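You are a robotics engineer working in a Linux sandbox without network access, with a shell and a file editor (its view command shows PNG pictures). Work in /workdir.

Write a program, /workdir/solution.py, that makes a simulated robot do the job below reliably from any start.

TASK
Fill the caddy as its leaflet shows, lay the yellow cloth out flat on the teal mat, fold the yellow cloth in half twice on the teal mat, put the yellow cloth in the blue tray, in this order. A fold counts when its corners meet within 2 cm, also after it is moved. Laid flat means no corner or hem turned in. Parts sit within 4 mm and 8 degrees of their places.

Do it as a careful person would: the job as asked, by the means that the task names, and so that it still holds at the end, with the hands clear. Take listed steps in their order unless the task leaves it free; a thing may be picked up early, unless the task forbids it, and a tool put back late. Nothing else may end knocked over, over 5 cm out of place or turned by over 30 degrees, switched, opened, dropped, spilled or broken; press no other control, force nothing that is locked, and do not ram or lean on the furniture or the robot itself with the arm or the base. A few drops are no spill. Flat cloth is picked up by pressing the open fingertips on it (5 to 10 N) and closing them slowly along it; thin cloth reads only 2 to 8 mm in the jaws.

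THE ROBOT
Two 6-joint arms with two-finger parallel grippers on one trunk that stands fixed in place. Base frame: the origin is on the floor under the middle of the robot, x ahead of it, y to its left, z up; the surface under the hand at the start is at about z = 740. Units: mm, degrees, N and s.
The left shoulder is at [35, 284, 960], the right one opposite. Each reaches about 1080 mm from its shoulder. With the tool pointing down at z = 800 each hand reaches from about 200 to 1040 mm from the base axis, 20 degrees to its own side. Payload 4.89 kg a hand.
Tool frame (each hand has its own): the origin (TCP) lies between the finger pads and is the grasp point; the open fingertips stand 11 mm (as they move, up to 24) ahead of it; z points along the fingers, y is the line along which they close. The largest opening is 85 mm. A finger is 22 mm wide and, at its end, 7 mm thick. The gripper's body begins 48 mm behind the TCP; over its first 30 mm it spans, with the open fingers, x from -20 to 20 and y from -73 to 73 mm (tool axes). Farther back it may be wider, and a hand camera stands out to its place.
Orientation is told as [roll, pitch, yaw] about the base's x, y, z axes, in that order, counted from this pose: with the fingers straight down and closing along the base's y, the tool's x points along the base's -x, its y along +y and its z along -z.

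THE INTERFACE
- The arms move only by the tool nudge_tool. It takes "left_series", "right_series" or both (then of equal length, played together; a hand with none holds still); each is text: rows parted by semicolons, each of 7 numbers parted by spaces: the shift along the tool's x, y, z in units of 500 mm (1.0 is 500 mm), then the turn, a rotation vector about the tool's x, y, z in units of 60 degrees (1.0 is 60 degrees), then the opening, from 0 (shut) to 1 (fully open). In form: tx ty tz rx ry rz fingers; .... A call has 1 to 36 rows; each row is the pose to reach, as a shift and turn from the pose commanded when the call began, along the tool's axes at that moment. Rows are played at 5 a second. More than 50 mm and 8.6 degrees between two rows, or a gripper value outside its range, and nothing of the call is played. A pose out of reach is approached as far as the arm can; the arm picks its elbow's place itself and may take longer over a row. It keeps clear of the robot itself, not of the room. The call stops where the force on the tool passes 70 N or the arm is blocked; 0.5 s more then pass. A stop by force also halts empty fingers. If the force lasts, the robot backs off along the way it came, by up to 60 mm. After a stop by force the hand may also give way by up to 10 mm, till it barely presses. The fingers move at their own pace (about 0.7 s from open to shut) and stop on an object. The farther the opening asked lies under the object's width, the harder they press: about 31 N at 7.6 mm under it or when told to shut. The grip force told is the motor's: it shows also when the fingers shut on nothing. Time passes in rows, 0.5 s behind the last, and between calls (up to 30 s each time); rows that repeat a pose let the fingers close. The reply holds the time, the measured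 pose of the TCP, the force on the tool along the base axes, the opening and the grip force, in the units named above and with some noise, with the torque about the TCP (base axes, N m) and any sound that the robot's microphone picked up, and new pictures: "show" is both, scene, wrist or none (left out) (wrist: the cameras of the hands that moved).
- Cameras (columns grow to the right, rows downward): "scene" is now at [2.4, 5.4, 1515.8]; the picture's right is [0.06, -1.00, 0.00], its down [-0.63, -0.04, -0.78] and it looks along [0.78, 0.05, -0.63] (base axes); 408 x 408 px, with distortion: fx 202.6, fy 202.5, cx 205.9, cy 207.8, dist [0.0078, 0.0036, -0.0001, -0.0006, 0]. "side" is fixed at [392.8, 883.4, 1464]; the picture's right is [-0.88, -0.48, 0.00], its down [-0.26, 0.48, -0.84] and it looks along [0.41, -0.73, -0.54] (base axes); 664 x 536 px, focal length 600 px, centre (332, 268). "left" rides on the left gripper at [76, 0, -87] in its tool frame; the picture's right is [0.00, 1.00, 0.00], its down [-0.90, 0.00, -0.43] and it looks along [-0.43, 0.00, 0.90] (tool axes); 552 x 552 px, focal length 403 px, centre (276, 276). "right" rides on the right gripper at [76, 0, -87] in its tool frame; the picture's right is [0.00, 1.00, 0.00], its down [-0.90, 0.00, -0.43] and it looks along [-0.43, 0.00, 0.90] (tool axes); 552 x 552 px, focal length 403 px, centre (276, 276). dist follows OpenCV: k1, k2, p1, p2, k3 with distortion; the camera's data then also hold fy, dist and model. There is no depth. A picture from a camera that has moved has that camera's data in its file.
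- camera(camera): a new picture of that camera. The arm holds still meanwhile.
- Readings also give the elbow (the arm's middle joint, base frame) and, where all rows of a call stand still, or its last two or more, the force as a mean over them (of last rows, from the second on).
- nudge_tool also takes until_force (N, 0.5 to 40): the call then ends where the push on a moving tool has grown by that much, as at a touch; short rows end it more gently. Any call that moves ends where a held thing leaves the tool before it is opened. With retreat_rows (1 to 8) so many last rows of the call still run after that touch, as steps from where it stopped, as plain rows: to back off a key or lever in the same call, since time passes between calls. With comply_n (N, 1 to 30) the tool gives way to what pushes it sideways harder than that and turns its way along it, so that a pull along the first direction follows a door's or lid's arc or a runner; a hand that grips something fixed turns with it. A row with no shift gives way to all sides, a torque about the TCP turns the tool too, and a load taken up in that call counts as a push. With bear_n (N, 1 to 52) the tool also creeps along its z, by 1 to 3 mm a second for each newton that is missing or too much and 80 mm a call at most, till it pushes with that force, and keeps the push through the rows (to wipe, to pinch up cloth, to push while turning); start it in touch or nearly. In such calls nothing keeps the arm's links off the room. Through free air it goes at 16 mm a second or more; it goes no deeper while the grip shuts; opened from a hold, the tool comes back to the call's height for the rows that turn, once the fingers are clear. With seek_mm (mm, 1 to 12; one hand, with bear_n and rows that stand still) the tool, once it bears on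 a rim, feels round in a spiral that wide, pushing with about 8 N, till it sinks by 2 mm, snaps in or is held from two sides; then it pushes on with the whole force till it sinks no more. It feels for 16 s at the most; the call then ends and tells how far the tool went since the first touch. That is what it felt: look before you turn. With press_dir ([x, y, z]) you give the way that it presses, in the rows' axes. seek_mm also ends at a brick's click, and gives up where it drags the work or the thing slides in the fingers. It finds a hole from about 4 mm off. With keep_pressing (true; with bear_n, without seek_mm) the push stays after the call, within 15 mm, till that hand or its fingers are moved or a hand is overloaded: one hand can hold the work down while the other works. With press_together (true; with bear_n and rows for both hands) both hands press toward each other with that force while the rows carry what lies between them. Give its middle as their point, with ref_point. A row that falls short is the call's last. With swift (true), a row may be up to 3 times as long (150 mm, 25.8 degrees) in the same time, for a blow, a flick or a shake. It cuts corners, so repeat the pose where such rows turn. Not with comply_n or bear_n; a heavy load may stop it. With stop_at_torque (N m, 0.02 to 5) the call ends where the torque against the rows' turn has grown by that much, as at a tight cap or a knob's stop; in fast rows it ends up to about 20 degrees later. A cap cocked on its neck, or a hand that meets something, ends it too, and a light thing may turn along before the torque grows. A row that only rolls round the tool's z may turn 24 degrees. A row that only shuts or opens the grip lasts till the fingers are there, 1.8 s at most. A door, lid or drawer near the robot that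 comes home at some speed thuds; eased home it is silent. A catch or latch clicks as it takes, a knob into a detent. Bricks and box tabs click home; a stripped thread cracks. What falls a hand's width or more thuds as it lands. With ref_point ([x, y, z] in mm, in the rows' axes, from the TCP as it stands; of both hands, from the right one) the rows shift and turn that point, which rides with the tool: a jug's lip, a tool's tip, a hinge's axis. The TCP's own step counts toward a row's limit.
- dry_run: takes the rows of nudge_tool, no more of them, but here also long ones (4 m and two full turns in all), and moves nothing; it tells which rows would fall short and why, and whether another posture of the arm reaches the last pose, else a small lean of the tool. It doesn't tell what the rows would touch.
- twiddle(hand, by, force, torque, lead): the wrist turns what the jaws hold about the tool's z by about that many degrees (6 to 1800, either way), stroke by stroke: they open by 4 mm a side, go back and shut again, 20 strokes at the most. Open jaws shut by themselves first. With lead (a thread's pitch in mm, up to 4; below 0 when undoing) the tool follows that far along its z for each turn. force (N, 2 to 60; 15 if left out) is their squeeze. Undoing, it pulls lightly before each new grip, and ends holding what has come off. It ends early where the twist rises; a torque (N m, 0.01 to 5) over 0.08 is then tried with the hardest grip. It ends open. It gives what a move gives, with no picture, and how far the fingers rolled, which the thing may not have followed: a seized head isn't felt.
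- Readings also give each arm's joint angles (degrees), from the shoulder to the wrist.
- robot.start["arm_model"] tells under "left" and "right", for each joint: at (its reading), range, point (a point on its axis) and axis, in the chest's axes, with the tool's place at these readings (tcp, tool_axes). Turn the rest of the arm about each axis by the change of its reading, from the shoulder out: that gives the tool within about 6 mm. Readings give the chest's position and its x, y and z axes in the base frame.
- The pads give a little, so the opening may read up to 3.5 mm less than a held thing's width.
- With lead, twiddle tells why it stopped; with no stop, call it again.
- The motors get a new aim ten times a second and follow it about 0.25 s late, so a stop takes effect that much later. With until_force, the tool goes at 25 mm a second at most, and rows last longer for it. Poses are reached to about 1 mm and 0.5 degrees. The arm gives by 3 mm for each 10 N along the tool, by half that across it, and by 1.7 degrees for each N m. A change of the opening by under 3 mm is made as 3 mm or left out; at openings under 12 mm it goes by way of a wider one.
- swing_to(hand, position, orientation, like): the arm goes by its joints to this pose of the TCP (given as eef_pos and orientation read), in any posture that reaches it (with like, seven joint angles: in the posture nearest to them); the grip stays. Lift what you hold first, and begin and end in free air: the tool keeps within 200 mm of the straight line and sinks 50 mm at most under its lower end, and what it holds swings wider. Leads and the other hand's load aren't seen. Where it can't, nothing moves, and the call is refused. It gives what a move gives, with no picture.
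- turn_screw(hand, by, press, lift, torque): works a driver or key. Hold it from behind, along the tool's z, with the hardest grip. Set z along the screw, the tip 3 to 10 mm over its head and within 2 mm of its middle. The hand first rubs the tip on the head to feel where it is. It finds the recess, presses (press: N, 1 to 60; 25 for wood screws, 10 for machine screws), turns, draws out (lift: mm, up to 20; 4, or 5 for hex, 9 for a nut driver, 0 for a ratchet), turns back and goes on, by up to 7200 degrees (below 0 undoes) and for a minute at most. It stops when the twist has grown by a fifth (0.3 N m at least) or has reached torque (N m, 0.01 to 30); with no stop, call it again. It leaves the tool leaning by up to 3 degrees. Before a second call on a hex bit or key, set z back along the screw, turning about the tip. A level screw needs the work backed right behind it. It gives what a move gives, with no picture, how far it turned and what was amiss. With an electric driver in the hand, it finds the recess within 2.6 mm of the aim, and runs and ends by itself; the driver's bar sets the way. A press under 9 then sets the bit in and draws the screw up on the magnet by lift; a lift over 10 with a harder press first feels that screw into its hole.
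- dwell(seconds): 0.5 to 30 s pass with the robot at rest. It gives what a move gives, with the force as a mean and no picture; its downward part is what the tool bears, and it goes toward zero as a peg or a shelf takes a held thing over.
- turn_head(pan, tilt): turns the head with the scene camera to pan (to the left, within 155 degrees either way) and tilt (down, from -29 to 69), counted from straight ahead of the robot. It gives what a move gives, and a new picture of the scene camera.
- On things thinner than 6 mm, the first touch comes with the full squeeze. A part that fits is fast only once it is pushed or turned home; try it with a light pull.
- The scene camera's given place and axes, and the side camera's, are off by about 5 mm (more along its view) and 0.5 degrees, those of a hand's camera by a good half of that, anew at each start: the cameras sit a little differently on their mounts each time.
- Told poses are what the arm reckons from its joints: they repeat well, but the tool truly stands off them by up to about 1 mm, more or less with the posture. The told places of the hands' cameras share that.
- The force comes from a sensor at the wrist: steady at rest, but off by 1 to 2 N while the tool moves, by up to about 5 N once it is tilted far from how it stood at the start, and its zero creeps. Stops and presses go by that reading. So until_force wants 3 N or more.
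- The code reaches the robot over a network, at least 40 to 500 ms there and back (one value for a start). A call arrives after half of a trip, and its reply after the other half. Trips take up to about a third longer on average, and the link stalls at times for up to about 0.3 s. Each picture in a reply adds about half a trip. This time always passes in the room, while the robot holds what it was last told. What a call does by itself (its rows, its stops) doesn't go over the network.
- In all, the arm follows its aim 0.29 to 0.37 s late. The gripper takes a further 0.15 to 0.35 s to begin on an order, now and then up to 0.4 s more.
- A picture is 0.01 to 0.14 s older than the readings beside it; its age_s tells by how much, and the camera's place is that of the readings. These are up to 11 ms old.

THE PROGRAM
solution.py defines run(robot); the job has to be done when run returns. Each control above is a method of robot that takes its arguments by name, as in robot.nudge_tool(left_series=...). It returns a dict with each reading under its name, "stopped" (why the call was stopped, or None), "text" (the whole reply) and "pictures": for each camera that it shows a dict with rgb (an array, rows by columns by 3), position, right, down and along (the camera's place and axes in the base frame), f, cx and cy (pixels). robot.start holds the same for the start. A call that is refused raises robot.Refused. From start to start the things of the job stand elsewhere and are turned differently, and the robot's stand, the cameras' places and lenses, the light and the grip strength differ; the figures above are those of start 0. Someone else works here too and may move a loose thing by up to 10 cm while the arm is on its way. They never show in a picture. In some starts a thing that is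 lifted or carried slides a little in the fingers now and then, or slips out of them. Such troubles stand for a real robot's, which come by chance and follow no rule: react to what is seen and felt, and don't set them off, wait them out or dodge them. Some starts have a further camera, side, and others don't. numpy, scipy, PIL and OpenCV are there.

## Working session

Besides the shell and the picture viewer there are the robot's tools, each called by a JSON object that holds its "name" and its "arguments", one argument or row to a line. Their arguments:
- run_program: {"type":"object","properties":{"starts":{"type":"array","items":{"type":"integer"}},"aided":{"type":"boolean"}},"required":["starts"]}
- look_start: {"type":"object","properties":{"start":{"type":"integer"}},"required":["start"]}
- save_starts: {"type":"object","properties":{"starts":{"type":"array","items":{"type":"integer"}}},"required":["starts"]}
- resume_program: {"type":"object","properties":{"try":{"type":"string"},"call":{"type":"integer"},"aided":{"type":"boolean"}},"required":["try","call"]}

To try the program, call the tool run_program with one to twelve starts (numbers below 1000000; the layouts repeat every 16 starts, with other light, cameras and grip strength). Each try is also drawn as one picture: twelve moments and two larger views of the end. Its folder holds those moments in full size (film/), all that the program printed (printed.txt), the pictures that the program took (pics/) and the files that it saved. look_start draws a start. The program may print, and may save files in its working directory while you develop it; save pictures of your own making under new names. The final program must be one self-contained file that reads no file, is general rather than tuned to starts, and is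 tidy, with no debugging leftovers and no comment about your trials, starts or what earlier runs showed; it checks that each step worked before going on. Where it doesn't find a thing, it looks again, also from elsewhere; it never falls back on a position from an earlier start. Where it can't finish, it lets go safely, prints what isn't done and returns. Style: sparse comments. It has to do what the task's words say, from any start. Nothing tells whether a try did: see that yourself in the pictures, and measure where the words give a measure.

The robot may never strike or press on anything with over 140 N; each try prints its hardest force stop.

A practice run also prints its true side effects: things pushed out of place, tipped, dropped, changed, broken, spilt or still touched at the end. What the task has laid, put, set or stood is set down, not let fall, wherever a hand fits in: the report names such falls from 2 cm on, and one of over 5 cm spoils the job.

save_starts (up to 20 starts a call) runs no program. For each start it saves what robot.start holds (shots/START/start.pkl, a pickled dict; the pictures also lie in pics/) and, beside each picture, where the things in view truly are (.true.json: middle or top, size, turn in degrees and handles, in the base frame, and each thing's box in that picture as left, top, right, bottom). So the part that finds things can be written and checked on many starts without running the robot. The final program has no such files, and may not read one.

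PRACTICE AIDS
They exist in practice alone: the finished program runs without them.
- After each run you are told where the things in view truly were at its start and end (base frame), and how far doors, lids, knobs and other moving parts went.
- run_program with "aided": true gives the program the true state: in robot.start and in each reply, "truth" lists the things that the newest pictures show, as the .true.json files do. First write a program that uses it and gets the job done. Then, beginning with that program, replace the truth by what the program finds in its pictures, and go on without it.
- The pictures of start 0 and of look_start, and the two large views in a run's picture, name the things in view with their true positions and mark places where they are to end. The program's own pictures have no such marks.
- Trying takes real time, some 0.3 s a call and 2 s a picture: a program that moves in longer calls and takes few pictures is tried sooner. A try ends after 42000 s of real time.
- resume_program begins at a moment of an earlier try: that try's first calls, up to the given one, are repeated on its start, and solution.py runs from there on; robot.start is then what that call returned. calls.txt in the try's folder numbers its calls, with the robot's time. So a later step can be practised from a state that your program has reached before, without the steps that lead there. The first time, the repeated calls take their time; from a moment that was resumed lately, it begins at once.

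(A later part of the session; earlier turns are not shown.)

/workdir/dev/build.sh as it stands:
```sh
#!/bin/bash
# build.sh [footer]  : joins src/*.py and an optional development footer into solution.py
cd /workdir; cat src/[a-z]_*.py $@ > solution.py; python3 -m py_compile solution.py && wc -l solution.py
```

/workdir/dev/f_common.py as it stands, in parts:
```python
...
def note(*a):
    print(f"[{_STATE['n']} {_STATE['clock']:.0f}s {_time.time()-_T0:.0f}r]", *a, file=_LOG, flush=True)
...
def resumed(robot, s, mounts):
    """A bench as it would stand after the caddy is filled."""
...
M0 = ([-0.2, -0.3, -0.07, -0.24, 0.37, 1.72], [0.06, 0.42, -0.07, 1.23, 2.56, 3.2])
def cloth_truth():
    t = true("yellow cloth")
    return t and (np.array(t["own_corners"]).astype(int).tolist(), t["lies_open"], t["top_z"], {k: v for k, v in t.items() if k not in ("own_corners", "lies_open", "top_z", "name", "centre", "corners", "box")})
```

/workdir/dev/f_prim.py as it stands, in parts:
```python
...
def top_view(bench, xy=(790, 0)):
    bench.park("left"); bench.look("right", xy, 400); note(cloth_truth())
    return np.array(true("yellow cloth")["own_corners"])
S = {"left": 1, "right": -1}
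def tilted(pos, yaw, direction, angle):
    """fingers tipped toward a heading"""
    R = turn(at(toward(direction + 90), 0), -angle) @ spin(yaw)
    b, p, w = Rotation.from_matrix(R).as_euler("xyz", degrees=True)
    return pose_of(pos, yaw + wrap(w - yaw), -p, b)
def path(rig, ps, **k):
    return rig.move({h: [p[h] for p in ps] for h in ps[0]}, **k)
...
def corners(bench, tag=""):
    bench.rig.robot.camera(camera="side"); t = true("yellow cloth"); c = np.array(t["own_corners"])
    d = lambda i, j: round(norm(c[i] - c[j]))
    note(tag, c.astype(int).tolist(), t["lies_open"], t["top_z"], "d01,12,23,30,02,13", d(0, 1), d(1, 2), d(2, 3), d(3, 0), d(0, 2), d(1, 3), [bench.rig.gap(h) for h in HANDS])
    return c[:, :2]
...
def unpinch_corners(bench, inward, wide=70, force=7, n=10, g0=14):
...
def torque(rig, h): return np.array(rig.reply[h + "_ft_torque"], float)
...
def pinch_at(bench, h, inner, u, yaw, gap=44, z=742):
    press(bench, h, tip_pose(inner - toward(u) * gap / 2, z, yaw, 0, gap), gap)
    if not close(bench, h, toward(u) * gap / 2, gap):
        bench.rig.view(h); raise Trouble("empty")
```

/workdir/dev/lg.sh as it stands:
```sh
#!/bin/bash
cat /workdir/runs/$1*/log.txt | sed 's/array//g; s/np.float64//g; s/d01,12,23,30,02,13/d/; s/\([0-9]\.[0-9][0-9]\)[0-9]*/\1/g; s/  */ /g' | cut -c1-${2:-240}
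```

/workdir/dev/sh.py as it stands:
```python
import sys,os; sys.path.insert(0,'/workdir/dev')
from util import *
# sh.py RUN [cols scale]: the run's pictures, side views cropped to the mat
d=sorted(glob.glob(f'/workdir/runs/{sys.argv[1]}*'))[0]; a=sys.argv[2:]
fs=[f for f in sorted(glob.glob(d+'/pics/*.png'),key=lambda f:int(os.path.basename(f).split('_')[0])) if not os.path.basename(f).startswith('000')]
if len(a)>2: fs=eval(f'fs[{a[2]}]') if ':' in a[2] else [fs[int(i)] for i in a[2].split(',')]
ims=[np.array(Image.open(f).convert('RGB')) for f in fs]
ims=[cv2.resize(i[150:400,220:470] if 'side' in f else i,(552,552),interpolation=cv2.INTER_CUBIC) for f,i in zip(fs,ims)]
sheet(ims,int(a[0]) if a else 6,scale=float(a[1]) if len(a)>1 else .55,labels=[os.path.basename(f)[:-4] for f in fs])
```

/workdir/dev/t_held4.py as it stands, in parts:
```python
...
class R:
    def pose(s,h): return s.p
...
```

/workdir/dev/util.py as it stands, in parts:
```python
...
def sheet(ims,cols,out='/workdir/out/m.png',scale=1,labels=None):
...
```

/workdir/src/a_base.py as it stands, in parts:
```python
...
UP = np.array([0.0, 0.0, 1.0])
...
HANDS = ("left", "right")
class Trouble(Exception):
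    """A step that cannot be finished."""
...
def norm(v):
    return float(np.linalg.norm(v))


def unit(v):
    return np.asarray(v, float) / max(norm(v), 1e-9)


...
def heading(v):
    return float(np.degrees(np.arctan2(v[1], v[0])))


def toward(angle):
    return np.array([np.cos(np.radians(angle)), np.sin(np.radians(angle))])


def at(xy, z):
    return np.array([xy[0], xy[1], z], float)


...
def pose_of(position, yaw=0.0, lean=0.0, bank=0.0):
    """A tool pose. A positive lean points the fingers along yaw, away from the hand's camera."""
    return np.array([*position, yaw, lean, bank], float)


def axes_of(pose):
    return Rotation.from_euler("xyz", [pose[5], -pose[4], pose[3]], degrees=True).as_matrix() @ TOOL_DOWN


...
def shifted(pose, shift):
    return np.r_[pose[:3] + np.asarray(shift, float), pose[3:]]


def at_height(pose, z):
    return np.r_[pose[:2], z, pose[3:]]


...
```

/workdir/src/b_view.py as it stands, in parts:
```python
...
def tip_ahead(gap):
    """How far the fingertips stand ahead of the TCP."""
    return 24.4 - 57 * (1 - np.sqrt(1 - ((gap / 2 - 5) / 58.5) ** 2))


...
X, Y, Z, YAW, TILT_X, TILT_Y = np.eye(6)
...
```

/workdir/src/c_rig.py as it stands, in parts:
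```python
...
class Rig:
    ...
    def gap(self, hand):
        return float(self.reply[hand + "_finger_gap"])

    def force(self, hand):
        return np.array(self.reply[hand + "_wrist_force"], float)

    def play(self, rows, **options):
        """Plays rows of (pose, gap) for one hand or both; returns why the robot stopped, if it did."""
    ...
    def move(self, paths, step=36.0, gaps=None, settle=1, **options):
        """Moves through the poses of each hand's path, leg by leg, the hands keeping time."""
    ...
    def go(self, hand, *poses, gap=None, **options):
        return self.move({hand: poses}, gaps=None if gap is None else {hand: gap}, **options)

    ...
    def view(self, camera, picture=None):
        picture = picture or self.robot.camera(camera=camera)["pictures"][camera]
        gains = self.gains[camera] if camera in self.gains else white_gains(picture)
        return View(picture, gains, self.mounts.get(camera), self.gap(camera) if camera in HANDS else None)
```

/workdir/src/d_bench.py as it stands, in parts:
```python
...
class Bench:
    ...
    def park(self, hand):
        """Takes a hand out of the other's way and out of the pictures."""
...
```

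{"name": "resume_program", "arguments": {
  "try": "021_start0",
  "call": 261,
  "aided": true
}}

```text
start 0: the program ran to its end; ended at 658 s after 10 calls; force stops 0; side effects: pour cloth is still touched; picture: runs/024_start0/film.png
truly, at the start (base frame, mm): pouring caddy middle [871.0, 415.0, 762.0], turned 125.0 degrees; three-well mould middle [823.0, -18.0, 750.0], turned 68.0 degrees; pink silicone cup middle [654.0, -118.0, 773.0], turned -98.0 degrees; pink mica pot middle [838.0, 134.0, 762.0], turned 105.0 degrees; pink stirring rod middle [633.0, 283.0, 800.0], turned 4.0 degrees; white silicone cup middle [962.0, 85.0, 773.0], turned 92.0 degrees; white mica pot middle [765.0, 91.0, 762.0], turned -23.0 degrees; white stirring rod middle [629.0, 339.0, 800.0], turned 4.0 degrees; yellow cloth middle [979.0, -329.0, 760.0], its own corners [[910.0, -360.0, 743.0], [994.0, -433.0, 750.0], [1000.0, -312.0, 784.0], [946.0, -191.0, 741.0]], 27% lying open; teal mat top [820.0, 0.0, 742.0], turned -90.0 degrees; pour tray top [730.0, -335.0, 744.0], turned -90.0 degrees; rod block middle [631.0, 311.0, 757.0], turned -86.0 degrees; blue tray middle [730.0, -335.0, 751.0], turned -90.0 degrees
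truly, at the end (base frame, mm): pouring caddy middle [872.0, 413.0, 762.0], turned 125.0 degrees; three-well mould middle [909.0, 440.0, 760.0], turned 125.0 degrees; pink silicone cup middle [882.0, 325.0, 783.0], turned -74.0 degrees; pink mica pot middle [959.0, 369.0, 772.0], turned 103.0 degrees; pink stirring rod middle [844.0, 365.0, 807.0], turned 56.0 degrees; white silicone cup middle [792.0, 454.0, 783.0], turned 78.0 degrees; white mica pot middle [862.0, 511.0, 772.0], turned -18.0 degrees; white stirring rod middle [818.0, 404.0, 807.0], turned 18.0 degrees; yellow cloth middle [822.0, 19.0, 744.0], its own corners [[717.0, 131.0, 742.0], [962.0, 162.0, 743.0], [962.0, -116.0, 743.0], [675.0, -126.0, 749.0]], 91% lying open; teal mat top [820.0, 0.0, 742.0], turned -90.0 degrees; pour tray top [730.0, -335.0, 744.0], turned -90.0 degrees; rod block middle [631.0, 311.0, 757.0], turned -86.0 degrees; blue tray middle [730.0, -335.0, 751.0], turned -90.0 degrees
h, h, c[k] + 58 * toward(U[h]), U[h], Y[h])
                                    ~~~~~~~~^^^^^^^^^^^^^^^^^^^^^^^^^^^^^^^^^^^^^^^^^^^^^^^^
  File "solution.py", line 1308, in pinch_at
    bench.rig.view(h); raise Trouble("empty")
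                       ^^^^^^^^^^^^^^^^^^^^^^
<run_path>.Trouble: empty
```

```bash
cd /workdir; dev/lg.sh 024; python3 dev/sh.py 024 7 0.5 2:
```

```text
[1 0s 1r] [[683, 164, 743], [962, 162, 743], [962, -116, 743], [676, -127, 749]] 0.94 753.0 d 279 278 286 291 395 407 [56.4, 56.1]
[5 650s 13r] level left 0 12.5 -0.18 -0.59 [ 764.4 -135. -0.2 -0.2]
[6 651s 18r] level left 1 9.3 -0.11 -0.49 [ 764.5 -135. -0.1 -0.2]
[7 652s 22r] level left 2 8.5 0.05 0.23 [ 764.6 -135. -0.3 -0.5]
[9 658s 37r] closed left (0.0, 0.8, (9.8)) (0.0, 0.8, (4.2))
[10 658s 38r] Traceback (most recent call last):
 File "solution.py", line 1339, in run
 c = drape(bench, corners(bench))
 File "solution.py", line 1314, in drape
 for h, k in zip(HANDS, (0, 3)): pinch_at(bench, h, c[k] + 58 * toward(U[h]), U[h], Y[h])
 ~~~~~~~~^^^^^^^^^^^^^^^^^^^^^^^^^^^^^^^^^^^^^^^^^^^^^^^^
 File "solution.py", line 1308, in pinch_at
 bench.rig.view(h); raise Trouble("empty")
 ^^^^^^^^^^^^^^^^^^^^^^
<run_path>.Trouble: empty
```

View /workdir/out/m.png

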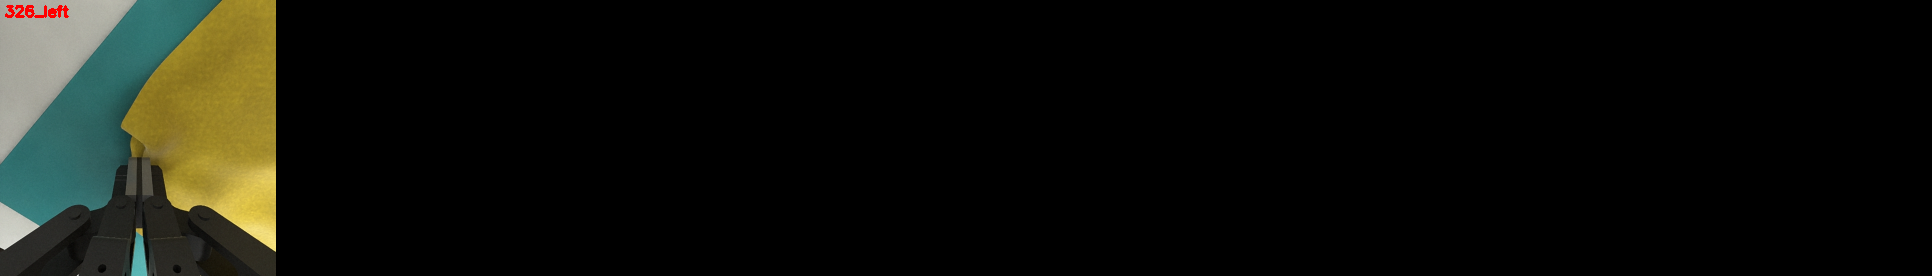

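```bash
cd /workdir && cat > dev/f_x.py <<'EOF'
def run(robot):
  try:
    bench = resumed(robot, 0, M0); rig = bench.rig; h = "left"; u = toward(-45)
    p = rig.pose(h); rig.view(h)
    for g in (36, 28, 20, 12, 0):
        q = rig.pose(h); q[:2] = p[:2] + u * (44 - g) / 2; g0 = rig.gaps[h]; a = rig.pose(h)
        rig.play({h: [(a, (g0 + g) / 2), ((a + q) / 2, g), (q, g), (q, g)]}, bear_n=9); rig.view(h)
        note(g, rig.gap(h), rig.force(h), torque(rig, h), rig.pose(h) - p, cloth_truth()[0][0])
    rig.go(h, shifted(rig.pose(h), 40 * UP), step=10); rig.view(h); note(rig.gap(h), cloth_truth()[0][0])
    rig.go(h, shifted(rig.pose(h), 20 * UP), gap=60, settle=4); rig.view(h); note(rig.gap(h), cloth_truth()[0][0])
  except Exception:
        note(_tb.format_exc()); print(_tb.format_exc()[-300:])
EOF
dev/build.sh dev/f_common.py dev/f_prim.py dev/f_x.py
```

```text
1320 solution.py
```

{"name": "resume_program", "arguments": {
  "try": "024_start0",
  "call": 268,
  "aided": true
}}

```text
start 0: the program ran to its end; ended at 669 s after 15 calls; force stops 0; side effects: none; picture: runs/025_start0/film.png
truly, at the start (base frame, mm): pouring caddy middle [871.0, 415.0, 762.0], turned 125.0 degrees; three-well mould middle [823.0, -18.0, 750.0], turned 68.0 degrees; pink silicone cup middle [654.0, -118.0, 773.0], turned -98.0 degrees; pink mica pot middle [838.0, 134.0, 762.0], turned 105.0 degrees; pink stirring rod middle [633.0, 283.0, 800.0], turned 4.0 degrees; white silicone cup middle [962.0, 85.0, 773.0], turned 92.0 degrees; white mica pot middle [765.0, 91.0, 762.0], turned -23.0 degrees; white stirring rod middle [629.0, 339.0, 800.0], turned 4.0 degrees; yellow cloth middle [979.0, -329.0, 760.0], its own corners [[910.0, -360.0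, 743.0], [994.0, -433.0, 750.0], [1000.0, -312.0, 784.0], [946.0, -191.0, 741.0]], 27% lying open; teal mat top [820.0, 0.0, 742.0], turned -90.0 degrees; pour tray top [730.0, -335.0, 744.0], turned -90.0 degrees; rod block middle [631.0, 311.0, 757.0], turned -86.0 degrees; blue tray middle [730.0, -335.0, 751.0], turned -90.0 degrees
truly, at the end (base frame, mm): pouring caddy middle [872.0, 413.0, 762.0], turned 125.0 degrees; three-well mould middle [909.0, 440.0, 760.0], turned 125.0 degrees; pink silicone cup middle [882.0, 325.0, 783.0], turned -74.0 degrees; pink mica pot middle [959.0, 369.0, 772.0], turned 103.0 degrees; pink stirring rod middle [844.0, 365.0, 807.0], turned 56.0 degrees; white silicone cup middle [792.0, 454.0, 783.0], turned 78.0 degrees; white mica pot middle [862.0, 511.0, 772.0], turned -18.0 degrees; white stirring rod middle [818.0, 404.0, 807.0], turned 18.0 degrees; yellow cloth middle [821.0, 19.0, 744.0], its own corners [[692.0, 157.0, 743.0], [962.0, 162.0, 743.0], [962.0, -116.0, 743.0], [676.0, -127.0, 749.0]], 94% lying open; teal mat top [820.0, 0.0, 742.0], turned -90.0 degrees; pour tray top [730.0, -335.0, 744.0], turned -90.0 degrees; rod block middle [631.0, 311.0, 757.0], turned -86.0 degrees; blue tray middle [730.0, -335.0, 751.0], turned -90.0 degrees
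```

```bash
cd /workdir; dev/lg.sh 025; python3 - <<'EOF'
import sys; sys.path.insert(0,'dev')
from util import *
fs=sorted(glob.glob('runs/025_start0/pics/*left.png'))
sheet([np.array(Image.open(f).convert('RGB'))[150:470,116:436] for f in fs],4,scale=1.3,labels=[f[-12:-4] for f in fs])
EOF
```

```text
[3 655s 30r] 36 36.4 [-1.2 1.8 10.4] [ 0.02 0.09 -0.01] [ 2.3 -2.2 0.8 0. -0.1 -0.3] [689, 159, 742]
[5 657s 36r] 28 27.2 [-1.5 1.1 9.1] [0.01 0.09 0. ] [ 6.1 -5.6 1.6 0. 0. -0.2] [697, 151, 742]
[7 660s 43r] 20 19.7 [-1. 1.4 8. ] [-0.01 0.07 0. ] [ 8.8 -8.3 2.1 0.1 -0.2 -0.1] [703, 145, 742]
[9 662s 50r] 12 11.2 [-0.3 2.3 9.7] [ 0.02 0.1 -0.01] [ 10.9 -10.6 2.1 0.1 -0.1 -0.1] [708, 140, 742]
[11 664s 56r] 0 0.0 [-1.3 1.4 8.9] [0.01 0.09 0.01] [ 16. -16. 1.9 0.1 0.1 -0.3] [718, 129, 742]
[13 666s 60r] 0.0 [692, 157, 743]
[15 668s 62r] 60.5 [692, 157, 743]
```

View /workdir/out/m.png

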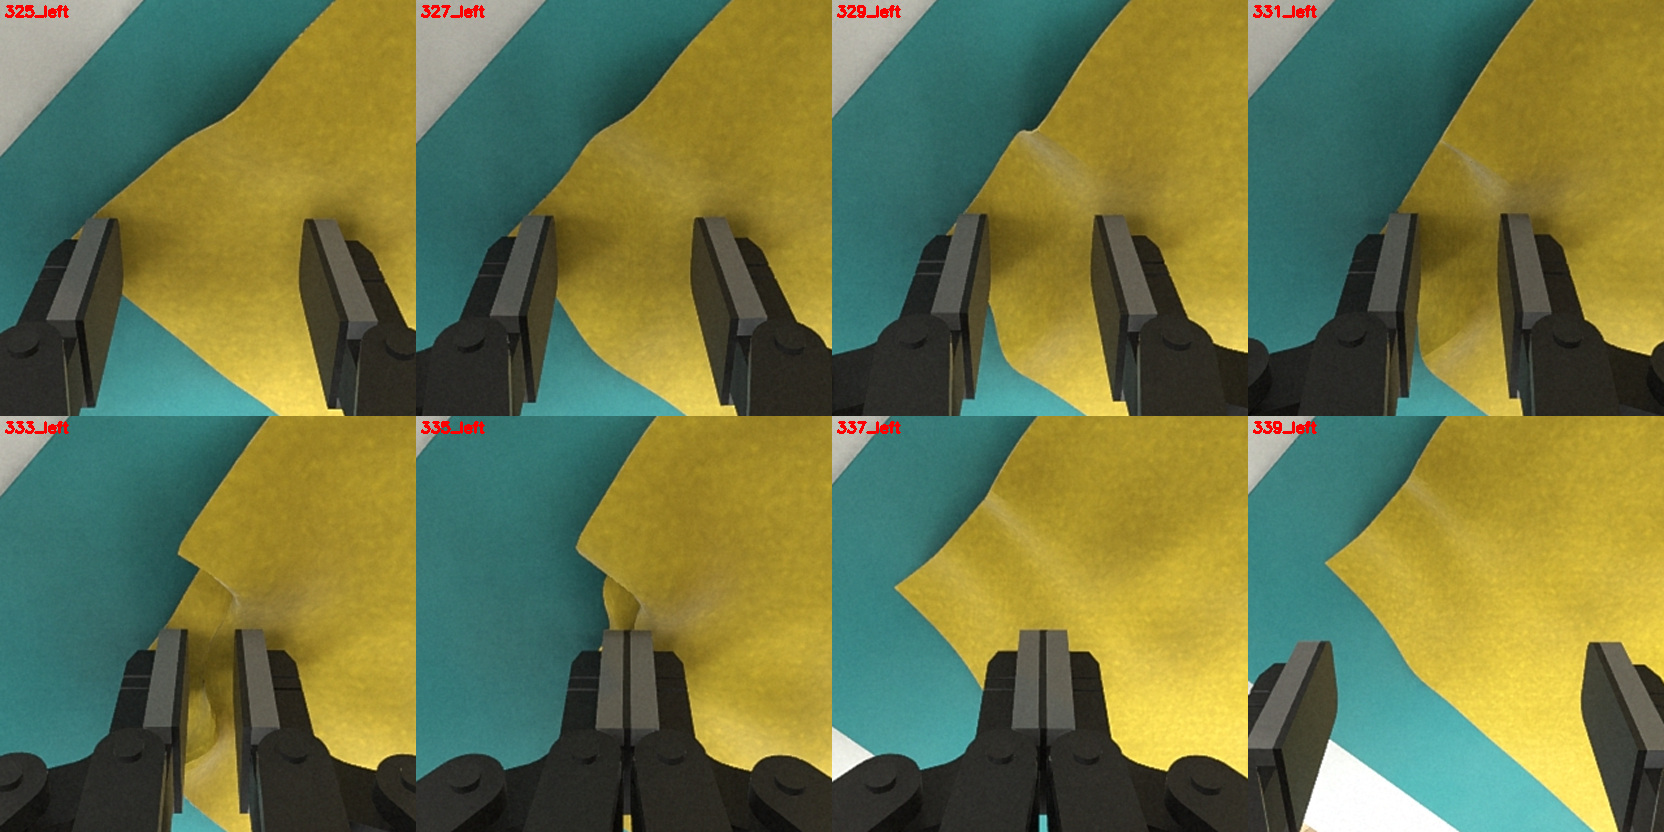

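```bash
cd /workdir && cat > dev/f_x.py <<'EOF'
def ok(stop):
    if stop: raise Trouble(stop)
def drape(bench, c):
    rig = bench.rig; U = {"left": 0, "right": 0}; Y = {"left": -90, "right": 90}; IN = 24
    rig.move({"right": [pose_of((720, -110, 880), 90)], "left": [pose_of((720, 170, 880), -90)]})
    e = unit(c[0] - c[3]); u = heading(e) - 90
    for h, k in zip(HANDS, (0, 3)): pinch_at(bench, h, c[k] + 54 * toward(u) - IN * S[h] * e, u, u + Y[h])
    corners(bench, "pinched"); rig.view("left"); rig.view("right"); half = norm(rig.pose("left")[:2] - rig.pose("right")[:2]) / 2
    def both(x, z): return {h: pose_of((x, half * S[h], z), Y[h]) for h in HANDS}
    ok(path(rig, [both(735, 800), both(770, 900), both(770, 1030), both(590, 1030)], step=22, settle=2)); corners(bench, "up"); note(rig.force("left"), rig.force("right"))
    ok(path(rig, [both(690, 972), both(830, 842)], step=20, settle=1)); corners(bench, "out")
    ok(path(rig, [both(795, 850), both(765, 820)], step=15, settle=2)); c = corners(bench, "back"); rig.view("left"); rig.view("right")
    e = unit(c[1] - c[2]); u = heading(e) - 90; m = (c[1] + c[2]) / 2 + 53 * toward(u)
    goal = {h: pose_of(at(m + half * S[h] * e, 775), u + Y[h]) for h in HANDS}; note(goal)
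    ok(path(rig, [{h: shifted(g, (8, 0, 18)) for h, g in goal.items()}, goal], step=10, settle=2)); corners(bench, "placed"); rig.view("left"); rig.view("right")
    unpinch_corners(bench, {h: u for h in HANDS}, wide=62); rig.view("left"); rig.view("right")
    top_view(bench, (760, 0)); return corners(bench, "fold 1")
def drape2(bench, c):
    rig = bench.rig; h = "right"
    ff = (c[2] + c[3]) / 2; u = heading((c[0] + c[1]) / 2 - ff)
    pinch_at(bench, h, ff + 56 * toward(u) + 72 * toward(u - 90), u, u - 90, z=743); corners(bench, "pinched"); rig.view(h)
    P = lambda y, z: pose_of((770, y, z), 0)
    ok(rig.go(h, P(-60, 820), P(-20, 920), P(-20, 1030), P(-160, 1030), step=22, settle=2)); corners(bench, "up"); rig.view(h)
    ok(rig.go(h, P(-60, 975), P(80, 845), step=20)); corners(bench, "out")
    ok(rig.go(h, P(40, 855), P(5, 825), step=15, settle=2)); c = corners(bench, "back"); rig.view(h)
    goal = pose_of(at((c[0] + c[1]) / 2 + (72, 55), 777), 0)
    ok(rig.go(h, shifted(goal, (0, 8, 18)), goal, step=10, settle=2)); corners(bench, "placed"); rig.view(h)
    unpinch_corners(bench, {h: 90}, wide=62); rig.view(h)
    top_view(bench, (760, 0)); return corners(bench, "fold 2")
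def run(robot):
  try:
    bench = resumed(robot, 0, M0); rig = bench.rig
    c = drape(bench, corners(bench))
    if max(norm(c[0] - c[1]), norm(c[2] - c[3])) < 30: c = drape2(bench, c)
  except Exception:
        note(_tb.format_exc()); print(_tb.format_exc()[-100:])
EOF
dev/build.sh dev/f_common.py dev/f_prim.py dev/f_x.py
```

```text
1344 solution.py
```

{"name": "resume_program", "arguments": {
  "try": "021_start0",
  "call": 261,
  "aided": true
}}

```text
start 0: the program ran to its end; ended at 707 s after 41 calls; force stops 0; side effects: none; picture: runs/026_start0/film.png
truly, at the start (base frame, mm): pouring caddy middle [871.0, 415.0, 762.0], turned 125.0 degrees; three-well mould middle [823.0, -18.0, 750.0], turned 68.0 degrees; pink silicone cup middle [654.0, -118.0, 773.0], turned -98.0 degrees; pink mica pot middle [838.0, 134.0, 762.0], turned 105.0 degrees; pink stirring rod middle [633.0, 283.0, 800.0], turned 4.0 degrees; white silicone cup middle [962.0, 85.0, 773.0], turned 92.0 degrees; white mica pot middle [765.0, 91.0, 762.0], turned -23.0 degrees; white stirring rod middle [629.0, 339.0, 800.0], turned 4.0 degrees; yellow cloth middle [979.0, -329.0, 760.0], its own corners [[910.0, -360.0, 743.0], [994.0, -433.0, 750.0], [1000.0, -312.0, 784.0], [946.0, -191.0, 741.0]], 27% lying open; teal mat top [820.0, 0.0, 742.0], turned -90.0 degrees; pour tray top [730.0, -335.0, 744.0], turned -90.0 degrees; rod block middle [631.0, 311.0, 757.0], turned -86.0 degrees; blue tray middle [730.0, -335.0, 751.0], turned -90.0 degrees
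truly, at the end (base frame, mm): pouring caddy middle [872.0, 413.0, 762.0], turned 125.0 degrees; three-well mould middle [909.0, 440.0, 760.0], turned 125.0 degrees; pink silicone cup middle [882.0, 325.0, 783.0], turned -74.0 degrees; pink mica pot middle [959.0, 369.0, 772.0], turned 103.0 degrees; pink stirring rod middle [844.0, 365.0, 807.0], turned 56.0 degrees; white silicone cup middle [792.0, 454.0, 783.0], turned 78.0 degrees; white mica pot middle [862.0, 511.0, 772.0], turned -18.0 degrees; white stirring rod middle [818.0, 404.0, 807.0], turned 18.0 degrees; yellow cloth middle [692.0, -5.0, 746.0], its own corners [[634.0, 137.0, 748.0], [598.0, 127.0, 742.0], [620.0, -150.0, 743.0], [644.0, -145.0, 752.0]], 52% lying open; teal mat top [820.0, 0.0, 742.0], turned -90.0 degrees; pour tray top [730.0, -335.0, 744.0], turned -90.0 degrees; rod block middle [631.0, 311.0, 757.0], turned -86.0 degrees; blue tray middle [730.0, -335.0, 751.0], turned -90.0 degrees
```

```bash
cd /workdir; dev/lg.sh 026; python3 dev/sh.py 026 7 0.5 2:
```

```text
[1 0s 2r] [[683, 164, 743], [962, 162, 743], [962, -116, 743], [676, -127, 749]] 0.94 753.0 d 279 278 286 291 395 407 [56.4, 56.1]
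[5 648s 12r] level left 0 10.5 -0.20 -0.75 [764.5 -91.3 0.2 0.1]
[6 650s 16r] level left 1 8.0 -0.11 -0.56 [764.6 -91.3 0.1 0. ]
[7 651s 19r] level left 2 8.2 0.09 0.48 [764.6 -91.3 0.1 -0.1]
[8 653s 22r] level left 3 7.9 -0.12 -0.61 [764.6 -91.3 0.1 0. ]
[10 658s 40r] closed left (2.7, 4.8, (8.3)) (2.4, 3.7, (4.4))
[13 664s 57r] level right 0 9.5 0.03 0.13 [765.7 88.7 -0.3 0. ]
[15 670s 81r] closed right (3.7, 3.8, (10.4)) (2.0, 31.1, (3.8))
[16 670s 82r] pinched [[722, 163, 743], [972, 147, 743], [950, -132, 743], [716, -122, 743]] 0.84 764.0 d 251 280 234 285 373 371 [2.4, 2.0]
[20 677s 111r] up [[584, 146, 992], [600, 131, 758], [594, -149, 775], [583, -138, 990]] 0.13 1020.0 d 235 281 216 284 366 356 [2.4, 2.0]
[20 677s 111r] [ 0.3 0. -0.3] [-0.1 -0.3 -0.3]
[22 681s 131r] out [[825, 147, 805], [621, 132, 744], [637, -147, 744], [822, -139, 804]] 0.71 833.0 d 213 279 195 286 354 343 [2.4, 2.0]
[24 684s 141r] back [[761, 146, 782], [621, 132, 744], [637, -147, 744], [757, -140, 783]] 0.61 810.0 d 146 279 126 286 320 307 [2.4, 2.0]
[26 684s 144r] {'left': ([674.98, 116.42, 775. , -86.72, 0. , 0. ]), 'right': ([ 688.85, -125.35, 775. , 93.28, 0. , 0. ])}
[28 688s 162r] placed [[665, 140, 742], [611, 127, 747], [636, -147, 745], [676, -145, 747]] 0.5 772.0 d 56 275 40 285 288 280 [2.4, 2.0]
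[34 697s 206r] unpinched [(([-22.4, -1.4, -7.5]), ([1.9, 0.3, 6.8]), 63.2, [0.07, -0.25, 0.0]), (([-23.5, -0.8, -6.7]), ([1.6, 0.3, 6.5]), 62.9, [-0.05, -0.2, 0.02])] None
[40 706s 216r] ([[634, 137, 748], [598, 127, 742], [620, -150, 743], [644, -145, 752]], 0.52, 764.0, {})
[41 706s 216r] fold 1 [[634, 137, 748], [598, 127, 742], [620, -150, 743], [644, -145, 752]] 0.52 764.0 d 38 278 26 282 287 276 [85.3, 84.7]
```

View /workdir/out/m.png

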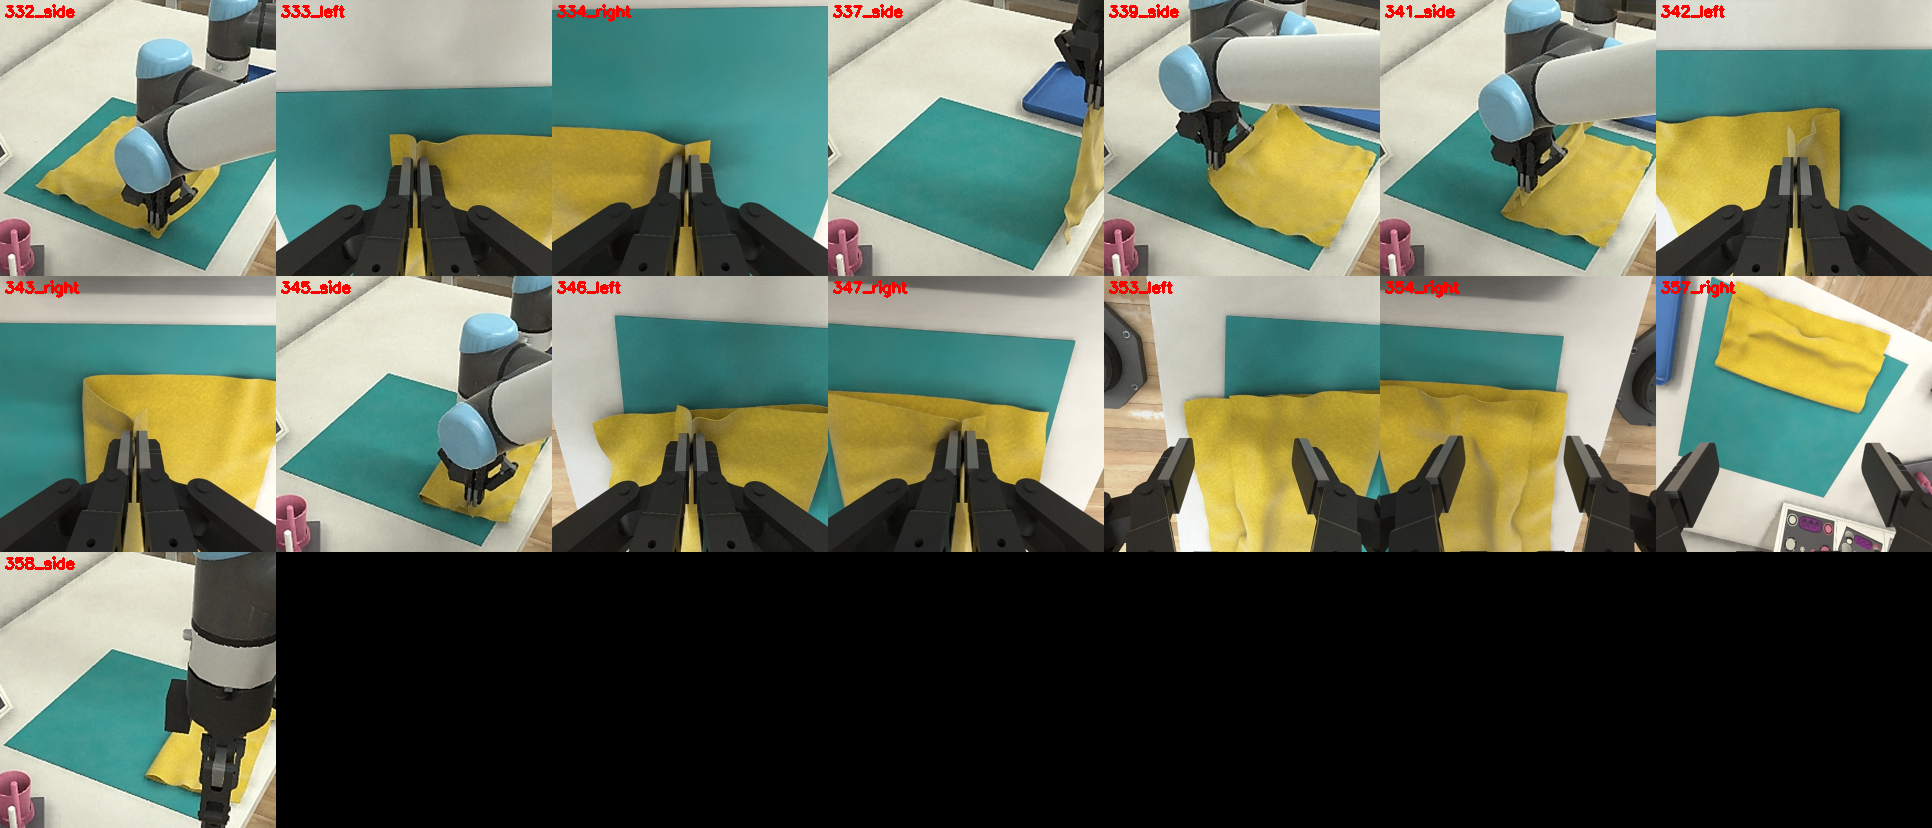

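```bash
cd /workdir && cat >> dev/f_prim.py <<'EOF'
def ok(stop):
    if stop: raise Trouble(stop)
def sweep(bench, specs, g0=14, g1=82, bank=1.6, force=6, z=743, n=10):
    """specs: hand -> (pin xy, outward heading, yaw)"""
    rig = bench.rig
    def pose(h, g, dz=0):
        xy, out, yaw = specs[h]; p = tilted((0, 0, 0), yaw, out, bank); axes = axes_of(p)
        side = axes[:, 1] * np.sign(axes[:2, 1] @ toward(out))
        return shifted(p, at(xy, z + dz) + side * (g / 2 + 3.5) - axes[:, 2] * tip_ahead(g))
    rig.move({h: [pose(h, g0, 50), pose(h, g0, 9)] for h in specs}, gaps={h: g0 for h in specs}, settle=2)
    dz = {}
    for h in specs:
        rig.go(h, pose(h, g0, -4), step=4, until_force=3); dz[h] = rig.pose(h)[2] - pose(h, g0)[2]
    gs = np.r_[g0, np.linspace(g0, g1, n + 1), g1, g1]
    rig.play({h: [(pose(h, a, dz[h]), g) for a, g in zip(np.r_[g0, gs], gs)] for h in specs}, bear_n=force)
    note("swept", dz, [(rig.force(h), rig.gap(h), torque(rig, h)) for h in specs], rig.reply["stopped"])
    rig.move({h: [shifted(rig.pose(h), 70 * UP)] for h in specs}, step=20, settle=2)
EOF
cat > dev/f_x.py <<'EOF'
def drape2(bench, c, gap=32, flap=10):
    rig = bench.rig; h = "right"; d = gap + flap
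    ff = (c[2] + c[3]) / 2; u = heading((c[0] + c[1]) / 2 - ff)
    pinch_at(bench, h, ff + d * toward(u) + 74 * toward(u - 90), u, u - 90, z=743, gap=gap); corners(bench, "pinched"); rig.view(h)
    P = lambda y, z: pose_of((770, y, z), 0)
    ok(rig.go(h, P(-60, 820), P(-20, 920), P(-20, 1040), P(-130, 1040), step=22, settle=2)); corners(bench, "up"); rig.view(h)
    ok(rig.go(h, P(-30, 985), P(110, 855), step=20)); corners(bench, "out")
    ok(rig.go(h, P(70, 862), P(30, 830), step=15, settle=2)); c = corners(bench, "back"); rig.view(h)
    goal = pose_of(at((c[0] + c[1]) / 2 + (74, d), 777), 0)
    ok(rig.go(h, shifted(goal, (0, 8, 18)), goal, step=10, settle=2)); corners(bench, "placed"); rig.view(h)
    rig.go(h, at_height(goal, 765), step=4, until_force=3); p = rig.pose(h); note(p)
    rig.play({h: [(shifted(p, (0, -y, 1)), 30) for y in (3, 8, 13, 14, 14)]}); rig.go(h, shifted(rig.pose(h), 60 * UP), step=15); rig.view(h); corners(bench, "released")
    sweep(bench, {h: (p[:2] + (0, 25), -90, 0)}, z=745); rig.view(h)
    top_view(bench, (760, 0)); return corners(bench, "fold 2")
def run(robot):
  try:
    bench = resumed(robot, 0, M0); rig = bench.rig; Y = {"left": -90, "right": 90}
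    rig.move({"right": [pose_of((720, -130, 880), 90)], "left": [pose_of((720, 130, 880), -90)]})
    sweep(bench, {"left": ((708, 112), 183, -87), "right": ((716, -120), 183, 93)}); rig.view("left"); rig.view("right"); corners(bench, "swept")
    bench.park("left")
    sweep(bench, {"right": ((712, -5), 183, 93)})
    top_view(bench, (740, 0)); c = corners(bench, "swept")
    drape2(bench, c)
  except Exception:
        note(_tb.format_exc()); print(_tb.format_exc()[-100:])
EOF
dev/build.sh dev/f_common.py dev/f_prim.py dev/f_x.py
```

```text
1350 solution.py
```

{"name": "resume_program", "arguments": {
  "try": "026_start0",
  "call": 302,
  "aided": true
}}

```text
start 0: the program ran to its end; ended at 790 s after 49 calls; force stops 0; side effects: none; picture: runs/027_start0/film.png
truly, at the start (base frame, mm): pouring caddy middle [871.0, 415.0, 762.0], turned 125.0 degrees; three-well mould middle [823.0, -18.0, 750.0], turned 68.0 degrees; pink silicone cup middle [654.0, -118.0, 773.0], turned -98.0 degrees; pink mica pot middle [838.0, 134.0, 762.0], turned 105.0 degrees; pink stirring rod middle [633.0, 283.0, 800.0], turned 4.0 degrees; white silicone cup middle [962.0, 85.0, 773.0], turned 92.0 degrees; white mica pot middle [765.0, 91.0, 762.0], turned -23.0 degrees; white stirring rod middle [629.0, 339.0, 800.0], turned 4.0 degrees; yellow cloth middle [979.0, -329.0, 760.0], its own corners [[910.0, -360.0, 743.0], [994.0, -433.0, 750.0], [1000.0, -312.0, 784.0], [946.0, -191.0, 741.0]], 27% lying open; teal mat top [820.0, 0.0, 742.0], turned -90.0 degrees; pour tray top [730.0, -335.0, 744.0], turned -90.0 degrees; rod block middle [631.0, 311.0, 757.0], turned -86.0 degrees; blue tray middle [730.0, -335.0, 751.0], turned -90.0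 degrees
truly, at the end (base frame, mm): pouring caddy middle [872.0, 413.0, 762.0], turned 125.0 degrees; three-well mould middle [909.0, 440.0, 760.0], turned 125.0 degrees; pink silicone cup middle [882.0, 325.0, 783.0], turned -74.0 degrees; pink mica pot middle [959.0, 369.0, 772.0], turned 103.0 degrees; pink stirring rod middle [844.0, 365.0, 807.0], turned 56.0 degrees; white silicone cup middle [792.0, 454.0, 783.0], turned 78.0 degrees; white mica pot middle [862.0, 511.0, 772.0], turned -18.0 degrees; white stirring rod middle [818.0, 404.0, 807.0], turned 18.0 degrees; yellow cloth middle [777.0, -73.0, 752.0], its own corners [[700.0, -70.0, 743.0], [721.0, -116.0, 743.0], [729.0, -111.0, 771.0], [749.0, -77.0, 761.0]], 25% lying open; teal mat top [820.0, 0.0, 742.0], turned -90.0 degrees; pour tray top [730.0, -335.0, 744.0], turned -90.0 degrees; rod block middle [631.0, 311.0, 757.0], turned -86.0 degrees; blue tray middle [730.0, -335.0, 751.0], turned -90.0 degrees
```

```bash
cd /workdir; dev/lg.sh 027; python3 dev/sh.py 027 7 0.5 1:
```

```text
[5 720s 247r] swept {'left': (0.34), 'right': (1.14)} [(([2.2, 0.8, 7.2]), 83.3, ([ 0. , -0.27, 0.01])), (([ 1.9, -0.9, 7.2]), 83.6, ([ 0.1 , -0.3 , 0.01]))] None
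[9 722s 252r] swept [[631, 136, 748], [600, 130, 743], [622, -153, 742], [634, -145, 748]] 0.52 762.0 d 32 284 16 281 289 277 [81.9, 82.3]
[13 734s 277r] swept {'right': (1.04)} [(([ 2. , -0.6, 8.3]), 83.6, ([ 0.09, -0.27, -0.03]))] None
[16 739s 283r] ([[597, 129, 743], [576, 128, 744], [593, -157, 742], [595, -145, 746]], 0.5, 757.0, {})
[17 739s 284r] swept [[597, 129, 743], [576, 128, 744], [593, -157, 742], [595, -145, 746]] 0.5 757.0 d 21 286 13 274 286 274 [84.7, 85.3]
[20 746s 295r] level right 0 8.9 -0.24 -1.41 [767.3 1.4 -0. -0.2]
[21 747s 301r] level right 1 8.8 -0.03 -0.22 [767.3 1.4 -0. -0.7]
[23 753s 328r] closed right (1.7, 25.1, (8.1)) (1.7, 24.8, (4.3))
[24 753s 329r] pinched [[597, 129, 743], [575, 127, 745], [599, -155, 741], [625, -149, 750]] 0.48 766.0 d 22 283 28 279 284 281 [84.7, 1.7]
[27 759s 353r] up [[680, -128, 773], [726, -70, 749], [735, -149, 825], [715, -147, 1001]] 0.17 1027.0 d 78 110 177 231 79 264 [84.7, 1.7]
[30 764s 371r] out [[703, -28, 743], [732, -74, 743], [718, -59, 776], [712, 114, 819]] 0.31 845.0 d 54 39 178 161 48 204 [84.7, 1.7]
[32 767s 381r] back [[703, -28, 743], [732, -74, 743], [721, -58, 774], [716, 26, 787]] 0.27 820.0 d 54 37 85 71 47 110 [84.7, 1.7]
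[35 770s 395r] placed [[704, -29, 743], [732, -78, 743], [726, -58, 773], [738, 11, 759]] 0.26 779.0 d 56 37 71 55 47 91 [84.7, 1.7]
[37 772s 407r] [791.4 -8.5 770. 0.2 0.1 -0.2]
[41 776s 427r] released [[702, -37, 743], [727, -86, 743], [729, -72, 773], [734, -14, 766]] 0.26 782.0 d 55 33 59 46 53 76 [84.7, 29.6]
[44 784s 459r] swept {'right': (0.44)} [(([-0.8, 4. , 8.5]), 84.0, ([ 0.16, 0.04, -0.01]))] None
[48 789s 467r] ([[700, -70, 743], [721, -116, 743], [729, -111, 771], [749, -77, 761]], 0.25, 776.0, {})
[49 789s 468r] fold 2 [[700, -70, 743], [721, -116, 743], [729, -111, 771], [749, -77, 761]] 0.25 776.0 d 51 30 41 53 57 51 [84.7, 85.3]
```

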